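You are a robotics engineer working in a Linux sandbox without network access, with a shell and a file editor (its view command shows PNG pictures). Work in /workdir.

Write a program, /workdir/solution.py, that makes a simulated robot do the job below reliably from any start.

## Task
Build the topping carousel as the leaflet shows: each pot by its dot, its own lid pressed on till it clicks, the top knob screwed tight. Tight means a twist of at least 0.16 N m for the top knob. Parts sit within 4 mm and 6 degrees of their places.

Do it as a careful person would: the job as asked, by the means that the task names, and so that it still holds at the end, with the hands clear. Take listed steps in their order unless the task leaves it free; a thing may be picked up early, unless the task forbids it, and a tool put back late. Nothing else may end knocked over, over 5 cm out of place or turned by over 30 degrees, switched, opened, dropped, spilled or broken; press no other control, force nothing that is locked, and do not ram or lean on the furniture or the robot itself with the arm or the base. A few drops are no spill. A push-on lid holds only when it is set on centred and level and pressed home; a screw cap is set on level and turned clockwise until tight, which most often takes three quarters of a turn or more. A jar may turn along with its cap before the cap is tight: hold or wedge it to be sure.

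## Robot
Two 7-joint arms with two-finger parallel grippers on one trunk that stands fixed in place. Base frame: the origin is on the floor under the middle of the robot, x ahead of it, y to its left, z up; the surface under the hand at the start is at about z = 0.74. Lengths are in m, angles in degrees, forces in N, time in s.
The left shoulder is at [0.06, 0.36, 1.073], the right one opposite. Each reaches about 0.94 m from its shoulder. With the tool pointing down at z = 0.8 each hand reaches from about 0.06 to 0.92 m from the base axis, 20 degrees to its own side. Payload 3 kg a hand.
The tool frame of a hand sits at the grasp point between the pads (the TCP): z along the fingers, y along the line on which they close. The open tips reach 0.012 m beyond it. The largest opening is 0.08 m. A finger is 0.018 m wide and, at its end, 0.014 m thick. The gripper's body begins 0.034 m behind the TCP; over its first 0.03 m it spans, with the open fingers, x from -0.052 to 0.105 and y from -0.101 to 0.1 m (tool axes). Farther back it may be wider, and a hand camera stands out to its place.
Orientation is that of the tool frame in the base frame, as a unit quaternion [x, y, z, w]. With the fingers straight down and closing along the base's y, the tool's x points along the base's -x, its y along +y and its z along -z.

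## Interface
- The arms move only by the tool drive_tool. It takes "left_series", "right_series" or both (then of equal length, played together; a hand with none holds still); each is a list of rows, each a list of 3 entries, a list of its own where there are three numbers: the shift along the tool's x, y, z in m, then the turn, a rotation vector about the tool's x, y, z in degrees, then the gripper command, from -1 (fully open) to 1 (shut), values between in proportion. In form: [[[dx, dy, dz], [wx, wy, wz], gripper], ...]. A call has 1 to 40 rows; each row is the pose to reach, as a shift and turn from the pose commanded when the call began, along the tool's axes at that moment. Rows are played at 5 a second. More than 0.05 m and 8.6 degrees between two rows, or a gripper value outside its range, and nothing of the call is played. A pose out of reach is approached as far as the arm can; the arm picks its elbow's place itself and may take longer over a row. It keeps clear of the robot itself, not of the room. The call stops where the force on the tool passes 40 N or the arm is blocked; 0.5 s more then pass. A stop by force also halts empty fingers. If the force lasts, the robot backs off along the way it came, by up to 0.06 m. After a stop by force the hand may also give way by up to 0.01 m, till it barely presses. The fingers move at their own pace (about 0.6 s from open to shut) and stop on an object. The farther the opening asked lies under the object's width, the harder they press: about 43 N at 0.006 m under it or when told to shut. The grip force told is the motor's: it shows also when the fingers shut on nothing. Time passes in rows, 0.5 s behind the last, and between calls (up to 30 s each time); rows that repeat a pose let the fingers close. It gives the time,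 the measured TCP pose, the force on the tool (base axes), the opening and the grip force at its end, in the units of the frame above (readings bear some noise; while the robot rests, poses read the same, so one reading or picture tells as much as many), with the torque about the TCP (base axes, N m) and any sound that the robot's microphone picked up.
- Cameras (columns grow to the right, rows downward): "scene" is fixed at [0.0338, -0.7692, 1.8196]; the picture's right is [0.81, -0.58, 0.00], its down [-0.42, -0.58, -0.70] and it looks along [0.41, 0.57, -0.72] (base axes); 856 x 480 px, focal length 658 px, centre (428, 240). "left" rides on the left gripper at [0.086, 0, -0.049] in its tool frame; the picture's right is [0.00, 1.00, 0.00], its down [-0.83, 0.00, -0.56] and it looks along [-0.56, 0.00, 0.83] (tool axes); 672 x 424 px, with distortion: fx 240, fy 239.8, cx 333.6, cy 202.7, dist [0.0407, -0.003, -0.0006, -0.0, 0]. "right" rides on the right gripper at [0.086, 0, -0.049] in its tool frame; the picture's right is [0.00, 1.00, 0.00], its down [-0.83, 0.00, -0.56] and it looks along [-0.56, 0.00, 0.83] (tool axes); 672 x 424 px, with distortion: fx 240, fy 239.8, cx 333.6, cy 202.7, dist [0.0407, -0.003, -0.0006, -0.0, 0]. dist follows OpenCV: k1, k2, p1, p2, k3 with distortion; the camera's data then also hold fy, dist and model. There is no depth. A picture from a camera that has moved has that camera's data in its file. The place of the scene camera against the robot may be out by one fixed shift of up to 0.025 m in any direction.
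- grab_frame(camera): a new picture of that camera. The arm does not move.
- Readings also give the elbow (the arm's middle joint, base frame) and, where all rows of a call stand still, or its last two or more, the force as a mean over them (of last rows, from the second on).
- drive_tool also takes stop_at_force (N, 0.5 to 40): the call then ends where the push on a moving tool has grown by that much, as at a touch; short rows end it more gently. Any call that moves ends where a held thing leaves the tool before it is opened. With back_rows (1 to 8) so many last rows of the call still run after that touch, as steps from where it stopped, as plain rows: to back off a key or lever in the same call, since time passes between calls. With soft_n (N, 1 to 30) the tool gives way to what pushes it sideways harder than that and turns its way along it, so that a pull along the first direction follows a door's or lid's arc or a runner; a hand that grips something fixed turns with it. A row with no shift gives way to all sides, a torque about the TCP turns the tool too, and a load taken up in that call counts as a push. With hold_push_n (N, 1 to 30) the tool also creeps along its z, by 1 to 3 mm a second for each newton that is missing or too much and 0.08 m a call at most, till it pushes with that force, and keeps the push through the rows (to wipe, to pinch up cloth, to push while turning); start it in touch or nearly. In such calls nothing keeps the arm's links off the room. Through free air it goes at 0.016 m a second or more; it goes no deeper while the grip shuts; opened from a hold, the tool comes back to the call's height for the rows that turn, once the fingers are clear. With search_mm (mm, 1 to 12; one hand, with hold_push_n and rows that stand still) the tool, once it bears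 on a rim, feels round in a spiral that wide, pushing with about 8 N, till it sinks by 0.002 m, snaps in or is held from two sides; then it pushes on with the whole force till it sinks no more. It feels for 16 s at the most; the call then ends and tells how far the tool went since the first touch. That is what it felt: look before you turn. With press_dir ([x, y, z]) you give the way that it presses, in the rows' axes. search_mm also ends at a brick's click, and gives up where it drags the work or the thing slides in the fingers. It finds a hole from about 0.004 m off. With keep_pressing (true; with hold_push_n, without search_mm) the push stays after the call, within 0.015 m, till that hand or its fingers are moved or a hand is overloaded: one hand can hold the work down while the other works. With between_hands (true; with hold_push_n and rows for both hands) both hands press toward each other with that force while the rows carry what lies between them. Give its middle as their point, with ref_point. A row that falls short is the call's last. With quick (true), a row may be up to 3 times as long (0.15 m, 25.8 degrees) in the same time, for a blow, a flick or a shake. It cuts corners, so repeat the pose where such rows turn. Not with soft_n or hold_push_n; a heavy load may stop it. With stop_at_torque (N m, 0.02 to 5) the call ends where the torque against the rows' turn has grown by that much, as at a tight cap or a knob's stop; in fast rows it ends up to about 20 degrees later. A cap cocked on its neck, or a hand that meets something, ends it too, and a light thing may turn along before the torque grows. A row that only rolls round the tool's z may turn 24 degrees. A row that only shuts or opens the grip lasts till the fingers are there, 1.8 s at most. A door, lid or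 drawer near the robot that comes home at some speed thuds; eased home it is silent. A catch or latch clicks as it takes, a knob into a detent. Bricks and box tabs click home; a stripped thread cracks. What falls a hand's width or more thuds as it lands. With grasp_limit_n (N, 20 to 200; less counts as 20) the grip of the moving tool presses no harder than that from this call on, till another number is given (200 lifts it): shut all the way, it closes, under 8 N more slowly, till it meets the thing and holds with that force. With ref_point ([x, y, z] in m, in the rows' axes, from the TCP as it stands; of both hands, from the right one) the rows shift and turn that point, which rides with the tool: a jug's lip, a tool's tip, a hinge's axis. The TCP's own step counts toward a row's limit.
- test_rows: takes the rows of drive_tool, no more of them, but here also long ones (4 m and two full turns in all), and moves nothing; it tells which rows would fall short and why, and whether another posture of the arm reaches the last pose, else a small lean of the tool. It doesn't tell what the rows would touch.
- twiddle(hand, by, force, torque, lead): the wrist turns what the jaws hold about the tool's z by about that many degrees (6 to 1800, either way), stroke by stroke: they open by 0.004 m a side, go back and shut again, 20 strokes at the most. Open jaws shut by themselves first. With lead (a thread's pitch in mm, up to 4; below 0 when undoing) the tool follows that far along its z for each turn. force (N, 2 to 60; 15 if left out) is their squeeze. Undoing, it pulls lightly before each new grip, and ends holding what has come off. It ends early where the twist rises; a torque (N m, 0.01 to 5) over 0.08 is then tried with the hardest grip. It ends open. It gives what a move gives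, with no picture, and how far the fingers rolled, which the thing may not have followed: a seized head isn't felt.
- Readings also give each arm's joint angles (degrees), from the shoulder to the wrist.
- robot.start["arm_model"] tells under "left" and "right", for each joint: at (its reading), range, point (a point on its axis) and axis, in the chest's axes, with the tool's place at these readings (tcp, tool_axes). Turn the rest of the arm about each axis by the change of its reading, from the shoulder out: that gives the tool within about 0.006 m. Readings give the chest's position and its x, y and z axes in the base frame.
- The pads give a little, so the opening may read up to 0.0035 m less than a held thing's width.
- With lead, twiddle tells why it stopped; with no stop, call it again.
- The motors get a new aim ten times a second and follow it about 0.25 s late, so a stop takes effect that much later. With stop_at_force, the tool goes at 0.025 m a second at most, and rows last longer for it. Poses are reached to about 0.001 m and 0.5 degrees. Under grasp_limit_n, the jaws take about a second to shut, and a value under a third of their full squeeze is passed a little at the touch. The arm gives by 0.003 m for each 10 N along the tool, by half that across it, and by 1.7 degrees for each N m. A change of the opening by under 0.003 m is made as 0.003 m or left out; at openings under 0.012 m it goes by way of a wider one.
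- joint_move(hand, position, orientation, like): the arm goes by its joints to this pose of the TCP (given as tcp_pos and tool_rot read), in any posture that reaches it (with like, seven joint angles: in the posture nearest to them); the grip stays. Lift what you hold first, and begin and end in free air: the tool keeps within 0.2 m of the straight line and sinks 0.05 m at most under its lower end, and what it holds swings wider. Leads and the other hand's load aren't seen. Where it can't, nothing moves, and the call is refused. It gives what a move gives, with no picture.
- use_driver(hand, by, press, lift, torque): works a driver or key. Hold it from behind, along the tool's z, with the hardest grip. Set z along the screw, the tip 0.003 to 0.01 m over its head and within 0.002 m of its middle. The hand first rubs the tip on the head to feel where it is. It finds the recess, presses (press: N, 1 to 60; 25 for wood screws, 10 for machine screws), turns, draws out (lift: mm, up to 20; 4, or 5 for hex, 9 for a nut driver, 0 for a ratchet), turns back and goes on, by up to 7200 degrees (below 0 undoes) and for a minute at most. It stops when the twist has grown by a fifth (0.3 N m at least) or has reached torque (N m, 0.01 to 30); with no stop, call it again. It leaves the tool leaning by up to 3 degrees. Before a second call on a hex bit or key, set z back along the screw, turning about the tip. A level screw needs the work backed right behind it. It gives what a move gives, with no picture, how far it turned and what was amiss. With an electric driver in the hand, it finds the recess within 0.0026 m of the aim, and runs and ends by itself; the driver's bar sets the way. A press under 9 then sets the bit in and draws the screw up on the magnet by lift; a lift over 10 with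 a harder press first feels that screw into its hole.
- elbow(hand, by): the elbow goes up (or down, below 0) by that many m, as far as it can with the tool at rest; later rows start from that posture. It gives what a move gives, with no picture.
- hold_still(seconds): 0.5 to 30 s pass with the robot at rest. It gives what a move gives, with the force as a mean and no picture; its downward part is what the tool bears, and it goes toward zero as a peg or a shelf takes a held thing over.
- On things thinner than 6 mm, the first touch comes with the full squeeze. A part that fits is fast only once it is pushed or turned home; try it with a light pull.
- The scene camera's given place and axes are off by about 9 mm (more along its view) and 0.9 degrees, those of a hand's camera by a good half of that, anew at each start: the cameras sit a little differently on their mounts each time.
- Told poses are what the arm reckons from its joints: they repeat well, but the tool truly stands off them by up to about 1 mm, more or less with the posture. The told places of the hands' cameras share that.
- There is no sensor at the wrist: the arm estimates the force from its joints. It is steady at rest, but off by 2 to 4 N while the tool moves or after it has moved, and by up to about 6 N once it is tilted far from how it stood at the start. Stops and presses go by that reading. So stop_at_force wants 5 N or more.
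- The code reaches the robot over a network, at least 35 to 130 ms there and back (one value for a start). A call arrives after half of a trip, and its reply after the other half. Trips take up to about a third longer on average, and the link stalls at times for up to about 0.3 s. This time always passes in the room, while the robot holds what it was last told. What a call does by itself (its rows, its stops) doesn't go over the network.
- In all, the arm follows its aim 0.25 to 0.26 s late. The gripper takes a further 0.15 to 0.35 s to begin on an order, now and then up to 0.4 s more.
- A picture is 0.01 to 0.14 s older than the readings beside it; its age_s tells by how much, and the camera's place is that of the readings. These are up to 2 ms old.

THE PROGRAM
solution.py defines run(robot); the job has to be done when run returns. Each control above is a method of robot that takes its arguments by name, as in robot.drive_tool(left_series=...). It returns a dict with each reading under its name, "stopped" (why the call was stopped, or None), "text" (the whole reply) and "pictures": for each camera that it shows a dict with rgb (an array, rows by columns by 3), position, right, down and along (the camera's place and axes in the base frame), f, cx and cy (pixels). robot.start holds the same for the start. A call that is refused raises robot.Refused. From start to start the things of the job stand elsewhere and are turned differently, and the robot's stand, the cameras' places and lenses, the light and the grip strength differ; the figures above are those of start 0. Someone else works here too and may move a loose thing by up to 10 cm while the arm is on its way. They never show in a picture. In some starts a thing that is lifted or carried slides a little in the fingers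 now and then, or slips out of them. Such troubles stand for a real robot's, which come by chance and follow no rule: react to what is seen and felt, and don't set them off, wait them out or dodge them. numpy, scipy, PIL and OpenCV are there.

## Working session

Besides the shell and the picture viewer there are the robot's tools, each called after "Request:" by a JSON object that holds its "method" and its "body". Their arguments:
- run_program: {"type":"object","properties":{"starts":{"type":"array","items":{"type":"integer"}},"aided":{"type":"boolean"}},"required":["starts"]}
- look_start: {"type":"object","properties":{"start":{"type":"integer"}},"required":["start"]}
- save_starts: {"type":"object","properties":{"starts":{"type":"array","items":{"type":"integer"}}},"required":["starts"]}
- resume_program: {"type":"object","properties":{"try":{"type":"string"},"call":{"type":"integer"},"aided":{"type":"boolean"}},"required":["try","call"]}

Start 0 reads:
time_s: 0.0
left_tcp_pos: [0.5255, 0.2297, 1.0778]
left_tool_rot: [0.0, 1.0, 0.001, -0.001]
left_contact_force: [0.0, 0.0, 0.0]
left_torque: [0.0, 0.0, 0.0]
left_width: 0.08
left_grasp_force: 0.0
left_joint angles: [9.3, -11.2, 6.1, 130.1, 1.3, 61.1, 14.7]
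left_elbow: [0.077, 0.3479, 1.3989]
right_tcp_pos: [0.5709, -0.3238, 1.0318]
right_tool_rot: [0.0, 1.0, -0.001, 0.0]
right_contact_force: [0.0, 0.0, 0.0]
right_torque: [0.0, 0.0, 0.0]
right_width: 0.08
right_grasp_force: 0.0
right_joint angles: [2.0, -3.5, 2.0, 128.8, 0.1, 54.7, 4.0]
right_elbow: [0.123, -0.355, 1.393]
chest position: [-0.0002, 0.0001, 1.0729]
chest axes: [[1.0, 0.0004, 0.0], [-0.0004, 1.0, 0.0], [0.0, 0.0, 1.0]]
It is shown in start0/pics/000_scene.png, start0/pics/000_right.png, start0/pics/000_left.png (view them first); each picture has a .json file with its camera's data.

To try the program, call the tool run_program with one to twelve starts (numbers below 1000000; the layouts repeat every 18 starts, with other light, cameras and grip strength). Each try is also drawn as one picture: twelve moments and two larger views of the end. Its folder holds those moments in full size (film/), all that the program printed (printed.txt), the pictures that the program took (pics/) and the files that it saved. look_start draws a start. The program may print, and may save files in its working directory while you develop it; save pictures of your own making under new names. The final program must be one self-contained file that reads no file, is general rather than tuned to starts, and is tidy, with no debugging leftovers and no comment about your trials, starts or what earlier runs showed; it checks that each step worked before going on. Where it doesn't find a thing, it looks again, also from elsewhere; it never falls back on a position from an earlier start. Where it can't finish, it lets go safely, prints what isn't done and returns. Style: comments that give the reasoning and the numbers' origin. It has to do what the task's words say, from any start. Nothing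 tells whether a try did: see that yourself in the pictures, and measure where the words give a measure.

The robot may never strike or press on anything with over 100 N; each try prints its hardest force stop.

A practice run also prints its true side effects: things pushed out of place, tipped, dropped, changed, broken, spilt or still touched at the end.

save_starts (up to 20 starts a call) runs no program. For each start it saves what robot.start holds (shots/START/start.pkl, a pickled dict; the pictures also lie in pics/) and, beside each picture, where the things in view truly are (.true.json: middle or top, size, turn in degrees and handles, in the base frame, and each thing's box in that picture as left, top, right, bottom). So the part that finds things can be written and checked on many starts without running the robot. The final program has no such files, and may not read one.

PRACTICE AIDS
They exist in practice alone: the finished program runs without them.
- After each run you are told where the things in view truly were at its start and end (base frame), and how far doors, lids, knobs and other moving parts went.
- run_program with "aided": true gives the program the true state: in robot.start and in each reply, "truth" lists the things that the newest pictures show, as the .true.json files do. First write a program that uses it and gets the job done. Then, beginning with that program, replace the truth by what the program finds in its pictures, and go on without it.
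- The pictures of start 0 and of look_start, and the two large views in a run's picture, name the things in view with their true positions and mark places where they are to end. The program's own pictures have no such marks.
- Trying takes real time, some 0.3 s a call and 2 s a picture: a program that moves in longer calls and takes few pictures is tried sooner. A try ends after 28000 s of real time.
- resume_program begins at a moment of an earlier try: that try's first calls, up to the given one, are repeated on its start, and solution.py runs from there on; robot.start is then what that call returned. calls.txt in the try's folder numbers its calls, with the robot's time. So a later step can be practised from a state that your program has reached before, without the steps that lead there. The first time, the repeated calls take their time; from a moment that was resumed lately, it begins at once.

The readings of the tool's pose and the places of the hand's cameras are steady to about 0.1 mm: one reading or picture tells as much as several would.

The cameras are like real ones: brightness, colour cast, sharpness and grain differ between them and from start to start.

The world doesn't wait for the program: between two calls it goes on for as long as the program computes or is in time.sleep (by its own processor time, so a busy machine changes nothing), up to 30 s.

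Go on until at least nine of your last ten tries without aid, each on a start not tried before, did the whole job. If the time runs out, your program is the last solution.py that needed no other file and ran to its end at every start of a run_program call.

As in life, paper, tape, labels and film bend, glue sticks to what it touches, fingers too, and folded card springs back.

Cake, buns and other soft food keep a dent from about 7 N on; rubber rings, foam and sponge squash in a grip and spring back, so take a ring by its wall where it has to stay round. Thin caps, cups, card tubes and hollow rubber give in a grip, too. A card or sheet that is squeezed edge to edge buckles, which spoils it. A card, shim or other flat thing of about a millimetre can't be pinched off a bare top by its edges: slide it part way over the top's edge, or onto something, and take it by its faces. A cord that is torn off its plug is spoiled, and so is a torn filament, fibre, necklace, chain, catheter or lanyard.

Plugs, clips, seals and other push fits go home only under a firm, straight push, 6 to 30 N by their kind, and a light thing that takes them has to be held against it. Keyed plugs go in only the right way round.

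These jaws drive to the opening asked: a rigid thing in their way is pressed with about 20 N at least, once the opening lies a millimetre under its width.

```bash
cd /workdir; ls -laR . | head -50; cat start0/pics/*.json; nproc; python3 -V; pip list 2>/dev/null
```

```text
.:
total 16
drwxr-xr-x  4 agent agent 4096 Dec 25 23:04 .
drwxr-xr-x 22 root  root  4096 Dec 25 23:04 ..
drwxr-xr-x  2 agent agent 4096 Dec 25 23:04 pics
drwxr-xr-x  3 agent agent 4096 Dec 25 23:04 start0

./pics:
total 8
drwxr-xr-x 2 agent agent 4096 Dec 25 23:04 .
drwxr-xr-x 4 agent agent 4096 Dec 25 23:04 ..

./start0:
total 12
drwxr-xr-x 3 agent agent 4096 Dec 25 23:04 .
drwxr-xr-x 4 agent agent 4096 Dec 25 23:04 ..
drwxr-xr-x 2 agent agent 4096 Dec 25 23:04 pics

./start0/pics:
total 1376
drwxr-xr-x 2 agent agent   4096 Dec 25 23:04 .
drwxr-xr-x 3 agent agent   4096 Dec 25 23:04 ..
-rw-r--r-- 1 agent agent    271 Jan  1  1970 000_left.json
-rw-r--r-- 1 agent agent 431551 Jan  1  1970 000_left.png
-rw-r--r-- 1 agent agent    271 Jan  1  1970 000_right.json
-rw-r--r-- 1 agent agent 393296 Jan  1  1970 000_right.png
-rw-r--r-- 1 agent agent    199 Jan  1  1970 000_scene.json
-rw-r--r-- 1 agent agent 556147 Jan  1  1970 000_scene.png
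{"position": [0.4395, 0.2292, 1.127], "right": [-0.0001, 1.0, -0.0004], "down": [0.8278, 0.0003, 0.5611], "along": [0.5611, -0.0003, -0.8278], "f": 240.0, "cx": 333.6, "cy": 202.7, "fy": 239.8, "dist": [0.0407, -0.003, -0.0006, -0.0, 0], "model": "radial", "age_s": 0.03}{"position": [0.4856, -0.3234, 1.0797], "right": [-0.0, 1.0, -0.0028], "down": [0.8273, 0.0016, 0.5617], "along": [0.5617, -0.0023, -0.8273], "f": 240.0, "cx": 333.6, "cy": 202.7, "fy": 239.8, "dist": [0.0407, -0.003, -0.0006, -0.0, 0], "model": "radial", "age_s": 0.039}{"position": [0.0338, -0.7692, 1.8196], "right": [0.8112, -0.5847, 0.0], "down": [-0.4183, -0.5803, -0.6988], "along": [0.4086, 0.5669, -0.7153], "f": 658.0, "cx": 428.0, "cy": 240.0, "age_s": 0.051}2
Python 3.13.15
```

View /workdir/start0/pics/000_scene.png

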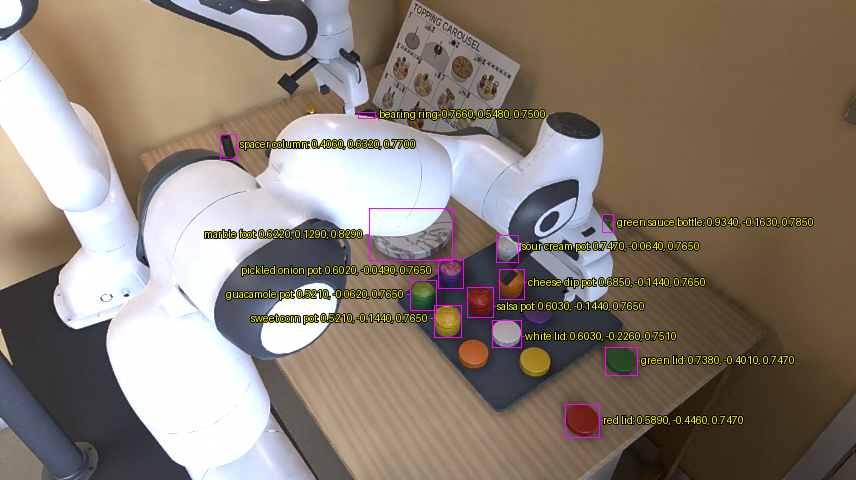

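View /workdir/start0/pics/000_right.png

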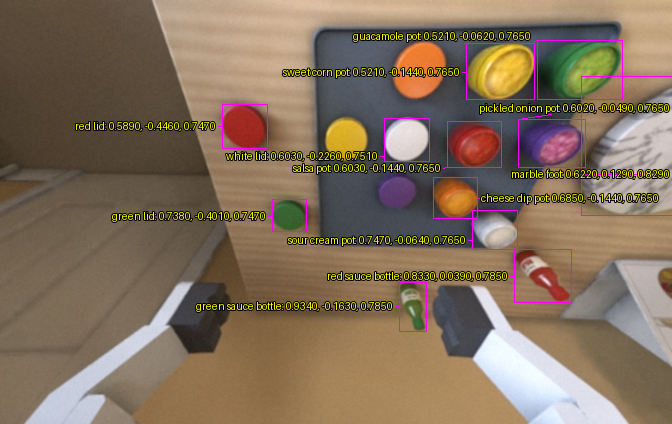

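View /workdir/start0/pics/000_left.png

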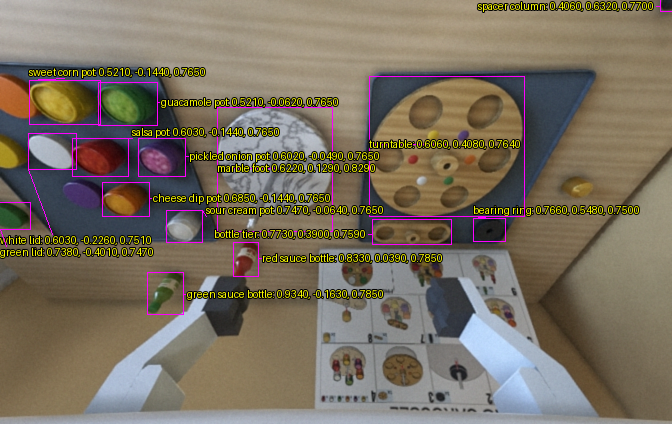

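Request:
{"method": "save_starts", "body": {"starts": [0,1,2,3,4,5,6,7,8,9,10,11,12,13,14,15,16,17]}}

```text
shots/0: start.pkl, pics/000_scene.true.json, pics/000_right.true.json, pics/000_left.true.json
shots/1: start.pkl, pics/000_scene.true.json, pics/000_right.true.json, pics/000_left.true.json
shots/2: start.pkl, pics/000_scene.true.json, pics/000_right.true.json, pics/000_left.true.json
shots/3: start.pkl, pics/000_scene.true.json, pics/000_right.true.json, pics/000_left.true.json
shots/4: start.pkl, pics/000_scene.true.json, pics/000_right.true.json, pics/000_left.true.json
shots/5: start.pkl, pics/000_scene.true.json, pics/000_right.true.json, pics/000_left.true.json
shots/6: start.pkl, pics/000_scene.true.json, pics/000_right.true.json, pics/000_left.true.json
shots/7: start.pkl, pics/000_scene.true.json, pics/000_right.true.json, pics/000_left.true.json
shots/8: start.pkl, pics/000_scene.true.json, pics/000_right.true.json, pics/000_left.true.json
shots/9: start.pkl, pics/000_scene.true.json, pics/000_right.true.json, pics/000_left.true.json
shots/10: start.pkl, pics/000_scene.true.json, pics/000_right.true.json, pics/000_left.true.json
shots/11: start.pkl, pics/000_scene.true.json, pics/000_right.true.json, pics/000_left.true.json
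shots/12: start.pkl, pics/000_scene.true.json, pics/000_right.true.json, pics/000_left.true.json
shots/13: start.pkl, pics/000_scene.true.json, pics/000_right.true.json, pics/000_left.true.json
shots/14: start.pkl, pics/000_scene.true.json, pics/000_right.true.json, pics/000_left.true.json
shots/15: start.pkl, pics/000_scene.true.json, pics/000_right.true.json, pics/000_left.true.json
shots/16: start.pkl, pics/000_scene.true.json, pics/000_right.true.json, pics/000_left.true.json
shots/17: start.pkl, pics/000_scene.true.json, pics/000_right.true.json, pics/000_left.true.json
```

Request:
{"method": "look_start", "body": {"start": 1}}

```text
time_s: 0.0
left_tcp_pos: [0.5131, 0.2629, 0.9865]
left_tool_rot: [0.0, 1.0, 0.0, 0.0]
left_contact_force: [0.0, 0.0, 0.0]
left_torque: [0.0, 0.0, 0.0]
left_width: 0.08
left_grasp_force: 0.0
left_joint angles: [7.1, -7.7, 5.0, 141.0, 0.9, 46.7, 11.4]
left_elbow: [0.0979, 0.3481, 1.397]
right_tcp_pos: [0.5862, -0.1315, 0.994]
right_tool_rot: [0.0, 1.0, 0.0, 0.0]
right_contact_force: [0.0, 0.0, 0.0]
right_torque: [0.0, 0.0, 0.0]
right_width: 0.08
right_grasp_force: 0.1
right_joint angles: [18.3, 9.2, 5.3, 118.7, -1.1, 52.1, 24.2]
right_elbow: [0.183, -0.3112, 1.3721]
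chest position: [-0.0001, 0.0002, 1.0729]
chest axes: [[1.0, 0.0, 0.0], [0.0, 1.0, 0.0], [0.0, 0.0, 1.0]]
head pan, tilt: [23.2, 36.5]
pictures: runs/002_start1/pics/000_scene.png, runs/002_start1/pics/000_right.png, runs/002_start1/pics/000_left.png
```

```bash
cd /workdir; ls -R shots/0 runs; for f in shots/0/pics/*.true.json; do echo $f; cat $f; echo; done; python3 -c "
import pickle
d=pickle.load(open('shots/0/start.pkl','rb'))
for k,v in d.items():
    if k=='pictures':
        for c in v: print(c,{kk:(vv if kk!='rgb' else vv.shape) for kk,vv in v[c].items()})
    else: print(k,v)
"; python3 -c "
import cv2,scipy,numpy,PIL;print(cv2.__version__,scipy.__version__,numpy.__version__)"; free -g; python3 -c "import matplotlib"; python3 -c "import torch";  which gcc g++ cc
```

```text
runs:
002_start1

runs/002_start1:
pics

runs/002_start1/pics:
000_left.json
000_left.png
000_right.json
000_right.png
000_scene.json
000_scene.png

shots/0:
pics
start.pkl

shots/0/pics:
000_left.json
000_left.png
000_left.true.json
000_right.json
000_right.png
000_right.true.json
000_scene.json
000_scene.png
000_scene.true.json
shots/0/pics/000_left.true.json
{"time_s": 0.0, "things": [{"name": "marble foot", "centre": [0.622, 0.129, 0.829], "size": [0.19, 0.19, 0.179], "yaw": 70.0, "tilt": 0, "foot_top_z": [0.74, 0.919], "box": [217, 107, 332, 231]}, {"name": "bearing ring", "centre": [0.766, 0.548, 0.75], "size": [0.054, 0.054, 0.012], "yaw": -90.0, "tilt": 0, "foot_top_z": [0.744, 0.756], "box": [473, 218, 505, 241]}, {"name": "turntable", "centre": [0.606, 0.408, 0.764], "size": [0.24, 0.24, 0.04], "yaw": -90.0, "tilt": 0, "foot_top_z": [0.744, 0.784], "box": [369, 76, 524, 216]}, {"name": "salsa pot", "centre": [0.603, -0.144, 0.765], "size": [0.052, 0.052, 0.043], "yaw": -90.0, "tilt":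 0, "foot_top_z": [0.744, 0.787], "box": [72, 138, 128, 176]}, {"name": "sour cream pot", "centre": [0.747, -0.064, 0.765], "size": [0.052, 0.052, 0.043], "yaw": 23.0, "tilt": 0, "foot_top_z": [0.744, 0.787], "box": [166, 210, 202, 242]}, {"name": "guacamole pot", "centre": [0.521, -0.062, 0.765], "size": [0.052, 0.052, 0.043], "yaw": -90.0, "tilt": 0, "foot_top_z": [0.744, 0.787], "box": [98, 82, 157, 125]}, {"name": "cheese dip pot", "centre": [0.685, -0.144, 0.765], "size": [0.052, 0.052, 0.043], "yaw": -90.0, "tilt": 0, "foot_top_z": [0.744, 0.787], "box": [102, 182, 149, 216]}, {"name": "pickled onion pot", "centre": [0.602, -0.049, 0.765], "size": [0.052, 0.052, 0.043], "yaw": 31.0, "tilt": 0, "foot_top_z": [0.744, 0.787], "box": [138, 138, 185, 176]}, {"name": "sweet corn pot", "centre": [0.521, -0.144, 0.765], "size": [0.052, 0.052, 0.043], "yaw": -90.0, "tilt": 0, "foot_top_z": [0.744, 0.787], "box": [29, 80, 100, 124]}, {"name": "spacer column", "centre": [0.406, 0.632, 0.77], "size": [0.026, 0.026, 0.06], "yaw": -39.0, "tilt": 0, "foot_top_z": [0.74, 0.8], "box": [660, -23, 708, 11]}, {"name": "bottle tier", "centre": [0.773, 0.39, 0.759], "size": [0.16, 0.054, 0.03], "yaw": -90.0, "tilt": 0, "foot_top_z": [0.744, 0.774], "box": [372, 219, 451, 244]}, {"name": "red sauce bottle", "centre": [0.833, 0.039, 0.785], "size": [0.036, 0.036, 0.09], "yaw": -138.0, "tilt": 0, "foot_top_z": [0.74, 0.83], "box": [233, 242, 258, 276]}, {"name": "green sauce bottle", "centre": [0.934, -0.163, 0.785], "size": [0.036, 0.036, 0.09], "yaw": -77.0, "tilt": 0, "foot_top_z": [0.74, 0.83], "box": [147, 272, 183, 314]}, {"name": "red lid", "centre": [0.589, -0.446, 0.747], "size": [0.056, 0.056, 0.015], "yaw": -128.0, "tilt": 0, "foot_top_z": [0.74, 0.755]}, {"name": "white lid", "centre":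 [0.603, -0.226, 0.751], "size": [0.056, 0.056, 0.015], "yaw": -90.0, "tilt": 0, "foot_top_z": [0.744, 0.759], "box": [28, 133, 76, 169]}, {"name": "green lid", "centre": [0.738, -0.401, 0.747], "size": [0.056, 0.056, 0.015], "yaw": -67.0, "tilt": 0, "foot_top_z": [0.74, 0.755], "box": [-18, 202, 30, 229]}]}
shots/0/pics/000_right.true.json
{"time_s": 0.0, "things": [{"name": "marble foot", "centre": [0.622, 0.129, 0.829], "size": [0.19, 0.19, 0.179], "yaw": 70.0, "tilt": 0, "foot_top_z": [0.74, 0.919], "box": [581, 76, 704, 215]}, {"name": "bearing ring", "centre": [0.766, 0.548, 0.75], "size": [0.054, 0.054, 0.012], "yaw": -90.0, "tilt": 0, "foot_top_z": [0.744, 0.756]}, {"name": "turntable", "centre": [0.606, 0.408, 0.764], "size": [0.24, 0.24, 0.04], "yaw": -90.0, "tilt": 0, "foot_top_z": [0.744, 0.784]}, {"name": "salsa pot", "centre": [0.603, -0.144, 0.765], "size": [0.052, 0.052, 0.043], "yaw": -90.0, "tilt": 0, "foot_top_z": [0.744, 0.787], "box": [447, 121, 501, 167]}, {"name": "sour cream pot", "centre": [0.747, -0.064, 0.765], "size": [0.052, 0.052, 0.043], "yaw": 23.0, "tilt": 0, "foot_top_z": [0.744, 0.787], "box": [472, 210, 517, 249]}, {"name": "guacamole pot", "centre": [0.521, -0.062, 0.765], "size": [0.052, 0.052, 0.043], "yaw": -90.0, "tilt": 0, "foot_top_z": [0.744, 0.787], "box": [537, 40, 622, 99]}, {"name": "cheese dip pot", "centre": [0.685, -0.144, 0.765], "size": [0.052, 0.052, 0.043], "yaw": -90.0, "tilt": 0, "foot_top_z": [0.744, 0.787], "box": [433, 177, 477, 218]}, {"name": "pickled onion pot", "centre": [0.602, -0.049, 0.765], "size": [0.052, 0.052, 0.043], "yaw": 31.0, "tilt": 0, "foot_top_z": [0.744, 0.787], "box": [518, 119, 585, 167]}, {"name": "sweet corn pot", "centre": [0.521, -0.144, 0.765], "size": [0.052, 0.052, 0.043], "yaw": -90.0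, "tilt": 0, "foot_top_z": [0.744, 0.787], "box": [466, 43, 534, 99]}, {"name": "spacer column", "centre": [0.406, 0.632, 0.77], "size": [0.026, 0.026, 0.06], "yaw": -39.0, "tilt": 0, "foot_top_z": [0.74, 0.8]}, {"name": "bottle tier", "centre": [0.773, 0.39, 0.759], "size": [0.16, 0.054, 0.03], "yaw": -90.0, "tilt": 0, "foot_top_z": [0.744, 0.774]}, {"name": "red sauce bottle", "centre": [0.833, 0.039, 0.785], "size": [0.036, 0.036, 0.09], "yaw": -138.0, "tilt": 0, "foot_top_z": [0.74, 0.83], "box": [514, 249, 571, 302]}, {"name": "green sauce bottle", "centre": [0.934, -0.163, 0.785], "size": [0.036, 0.036, 0.09], "yaw": -77.0, "tilt": 0, "foot_top_z": [0.74, 0.83], "box": [399, 282, 426, 331]}, {"name": "red lid", "centre": [0.589, -0.446, 0.747], "size": [0.056, 0.056, 0.015], "yaw": -128.0, "tilt": 0, "foot_top_z": [0.74, 0.755], "box": [222, 104, 267, 148]}, {"name": "white lid", "centre": [0.603, -0.226, 0.751], "size": [0.056, 0.056, 0.015], "yaw": -90.0, "tilt": 0, "foot_top_z": [0.744, 0.759], "box": [384, 118, 429, 161]}, {"name": "green lid", "centre": [0.738, -0.401, 0.747], "size": [0.056, 0.056, 0.015], "yaw": -67.0, "tilt": 0, "foot_top_z": [0.74, 0.755], "box": [272, 199, 306, 231]}]}
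shots/0/pics/000_scene.true.json
{"time_s": 0.0, "things": [{"name": "marble foot", "centre": [0.622, 0.129, 0.829], "size": [0.19, 0.19, 0.179], "yaw": 70.0, "tilt": 0, "foot_top_z": [0.74, 0.919], "box": [369, 208, 452, 260]}, {"name": "bearing ring", "centre": [0.766, 0.548, 0.75], "size": [0.054, 0.054, 0.012], "yaw": -90.0, "tilt": 0, "foot_top_z": [0.744, 0.756], "box": [358, 112, 375, 118]}, {"name": "turntable", "centre": [0.606, 0.408, 0.764], "size": [0.24, 0.24, 0.04], "yaw": -90.0, "tilt": 0, "foot_top_z": [0.744, 0.784]}, {"name": "salsa pot", "centre": [0.603, -0.144, 0.765], "size": [0.052, 0.052, 0.043], "yaw": -90.0, "tilt": 0, "foot_top_z": [0.744, 0.787], "box": [467, 287, 493, 317]}, {"name": "sour cream pot", "centre": [0.747, -0.064, 0.765], "size": [0.052, 0.052, 0.043], "yaw": 23.0, "tilt": 0, "foot_top_z": [0.744, 0.787], "box": [496, 235, 518, 262]}, {"name": "guacamole pot", "centre": [0.521, -0.062, 0.765], "size": [0.052, 0.052, 0.043], "yaw": -90.0, "tilt": 0, "foot_top_z": [0.744, 0.787], "box": [410, 280, 436, 310]}, {"name": "cheese dip pot", "centre": [0.685, -0.144, 0.765], "size": [0.052, 0.052, 0.043], "yaw": -90.0, "tilt": 0, "foot_top_z": [0.744, 0.787], "box": [499, 269, 524, 299]}, {"name": "pickled onion pot", "centre": [0.602, -0.049, 0.765], "size": [0.052, 0.052, 0.043], "yaw": 31.0, "tilt": 0, "foot_top_z": [0.744, 0.787], "box": [438, 259, 463, 288]}, {"name": "sweet corn pot", "centre": [0.521, -0.144, 0.765], "size": [0.052, 0.052, 0.043], "yaw": -90.0, "tilt": 0, "foot_top_z": [0.744, 0.787], "box": [434, 305, 461, 337]}, {"name": "spacer column", "centre": [0.406, 0.632, 0.77], "size": [0.026, 0.026, 0.06], "yaw": -39.0, "tilt": 0, "foot_top_z": [0.74, 0.8], "box": [220, 134, 236, 159]}, {"name": "bottle tier", "centre":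 [0.773, 0.39, 0.759], "size": [0.16, 0.054, 0.03], "yaw": -90.0, "tilt": 0, "foot_top_z": [0.744, 0.774]}, {"name": "red sauce bottle", "centre": [0.833, 0.039, 0.785], "size": [0.036, 0.036, 0.09], "yaw": -138.0, "tilt": 0, "foot_top_z": [0.74, 0.83]}, {"name": "green sauce bottle", "centre": [0.934, -0.163, 0.785], "size": [0.036, 0.036, 0.09], "yaw": -77.0, "tilt": 0, "foot_top_z": [0.74, 0.83], "box": [602, 214, 613, 232]}, {"name": "red lid", "centre": [0.589, -0.446, 0.747], "size": [0.056, 0.056, 0.015], "yaw": -128.0, "tilt": 0, "foot_top_z": [0.74, 0.755], "box": [565, 404, 599, 437]}, {"name": "white lid", "centre": [0.603, -0.226, 0.751], "size": [0.056, 0.056, 0.015], "yaw": -90.0, "tilt": 0, "foot_top_z": [0.744, 0.759], "box": [492, 320, 521, 347]}, {"name": "green lid", "centre": [0.738, -0.401, 0.747], "size": [0.056, 0.056, 0.015], "yaw": -67.0, "tilt": 0, "foot_top_z": [0.74, 0.755], "box": [605, 347, 637, 375]}]}
stopped None
text time_s: 0.0
left_tcp_pos: [0.5255, 0.2297, 1.0778]
left_tool_rot: [0.0, 1.0, 0.001, -0.001]
left_contact_force: [0.0, 0.0, 0.0]
left_torque: [0.0, 0.0, 0.0]
left_width: 0.08
left_grasp_force: 0.0
left_joint angles: [9.3, -11.2, 6.1, 130.1, 1.3, 61.1, 14.7]
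left_elbow: [0.077, 0.3479, 1.3989]
right_tcp_pos: [0.5709, -0.3238, 1.0318]
right_tool_rot: [0.0, 1.0, -0.001, 0.0]
right_contact_force: [0.0, 0.0, 0.0]
right_torque: [0.0, 0.0, 0.0]
right_width: 0.08
right_grasp_force: 0.0
right_joint angles: [2.0, -3.5, 2.0, 128.8, 0.1, 54.7, 4.0]
right_elbow: [0.123, -0.355, 1.393]
chest position: [-0.0002, 0.0001, 1.0729]
chest axes: [[1.0, 0.0004, 0.0], [-0.0004, 1.0, 0.0], [0.0, 0.0, 1.0]]
time_s 0.0
left_tcp_pos [0.5255, 0.2297, 1.0778]
left_tool_rot [0.0, 1.0, 0.001, -0.001]
left_contact_force [0.0, 0.0, 0.0]
left_torque [0.0, 0.0, 0.0]
left_width 0.08
left_grasp_force 0.0
left_joint angles [9.3, -11.2, 6.1, 130.1, 1.3, 61.1, 14.7]
left_elbow [0.077, 0.3479, 1.3989]
right_tcp_pos [0.5709, -0.3238, 1.0318]
right_tool_rot [0.0, 1.0, -0.001, 0.0]
right_contact_force [0.0, 0.0, 0.0]
right_torque [0.0, 0.0, 0.0]
right_width 0.08
right_grasp_force 0.0
right_joint angles [2.0, -3.5, 2.0, 128.8, 0.1, 54.7, 4.0]
right_elbow [0.123, -0.355, 1.393]
chest position [-0.0002, 0.0001, 1.0729]
chest axes [[1.0, 0.0004, 0.0], [-0.0004, 1.0, 0.0], [0.0, 0.0, 1.0]]
scene {'position': array([ 0.0338, -0.7692,  1.8196]), 'right': array([ 0.8112, -0.5847,  0.    ]), 'down': array([-0.4183, -0.5803, -0.6988]), 'along': array([ 0.4086,  0.5669, -0.7153]), 'f': 658.0, 'cx': 428.0, 'cy': 240.0, 'age_s': 0.051, 'rgb': (480, 856, 3)}
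right {'position': array([ 0.4856, -0.3234,  1.0797]), 'right': array([-0.    ,  1.    , -0.0028]), 'down': array([0.8273, 0.0016, 0.5617]), 'along': array([ 0.5617, -0.0023, -0.8273]), 'f': 240.0, 'cx': 333.6, 'cy': 202.7, 'fy': 239.8, 'dist': array([ 0.0407, -0.003 , -0.0006, -0.    ,  0.    ]), 'model': 'radial', 'age_s': 0.039, 'rgb': (424, 672, 3)}
left {'position': array([0.4395, 0.2292, 1.127 ]), 'right': array([-1.e-04,  1.e+00, -4.e-04]), 'down': array([8.278e-01, 3.000e-04, 5.611e-01]), 'along': array([ 5.611e-01, -3.000e-04, -8.278e-01]), 'f': 240.0, 'cx': 333.6, 'cy': 202.7, 'fy': 239.8, 'dist': array([ 0.0407, -0.003 , -0.0006, -0.    ,  0.    ]), 'model': 'radial', 'age_s': 0.03, 'rgb': (424, 672, 3)}
arm_model {'left': {'at': [9.27, -11.19, 6.12, 130.11, 1.31, 61.11, 14.67], 'range': [[-164.0, 164.0], [-99.0, 99.0], [-164.0, 164.0], [6.0, 174.0], [-164.0, 164.0], [-33.0, 179.0], [-209.0, 119.0]], 'point': [[0.06, 0.36, 0.0], [0.06, 0.36, 0.0], [-0.0005, 0.3699, 0.31], [0.0775, 0.3482, 0.3259], [0.4407, 0.2514, 0.212], [0.4407, 0.2514, 0.212], [0.5257, 0.2293, 0.1049]], 'axis': [[0.0, 0.0, -1.0], [0.1612, 0.9869, 0.0], [0.1915, -0.0313, -0.981], [0.2635, 0.9644, 0.0207], [-0.8465, 0.2209, 0.4844], [0.2529, 0.9675, 0.0007], [0.0012, -0.0011, 1.0]], 'slides': [False, False, False, False, False, False, False], 'tcp': [0.5256, 0.2294, 0.0049], 'tool_axes': [[-1.0, -0.0004, 0.0012], [-0.0004, 1.0, 0.0011], [-0.0012, 0.0011, -1.0]]}, 'right': {'at': [2.03, -3.51, 1.99, 128.8, 0.08, 54.71, 3.95], 'range': [[-164.0, 164.0], [-99.0, 99.0], [-164.0, 164.0], [6.0, 174.0], [-164.0, 164.0], [-33.0, 179.0], [-209.0, 119.0]], 'point': [[0.06, -0.36, 0.0], [0.06, -0.36, 0.0], [0.0407, -0.3607, 0.3154], [0.1228, -0.3549, 0.3205], [0.483, -0.3299, 0.1659], [0.483, -0.3299, 0.1659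], [0.5708, -0.3239, 0.0589]], 'axis': [[0.0, 0.0, 1.0], [-0.0355, 0.9994, 0.0], [-0.0611, -0.0022, 0.9981], [-0.0702, 0.9975, -0.0021], [0.8142, 0.0561, -0.5779], [-0.0694, 0.9976, -0.001], [-0.0001, -0.001, -1.0]], 'slides': [False, False, False, False, False, False, False], 'tcp': [0.5708, -0.324, -0.0411], 'tool_axes': [[-1.0, -0.0004, 0.0001], [-0.0004, 1.0, -0.001], [-0.0001, -0.001, -1.0]]}}
4.12.0 1.16.1 2.3.5
               total        used        free      shared  buff/cache   available
Mem:               3           0           3           0           0           3
Swap:              0           0           0Traceback (most recent call last):
  File "<string>", line 1, in <module>
    import matplotlib
ModuleNotFoundError: No module named 'matplotlib'
Traceback (most recent call last):
  File "<string>", line 1, in <module>
    import torch
ModuleNotFoundError: No module named 'torch'
which: no gcc in (/usr/local/sbin:/usr/local/bin:/usr/sbin:/usr/bin:/sbin:/bin)
which: no g++ in (/usr/local/sbin:/usr/local/bin:/usr/sbin:/usr/bin:/sbin:/bin)
which: no cc in (/usr/local/sbin:/usr/local/bin:/usr/sbin:/usr/bin:/sbin:/bin)
```

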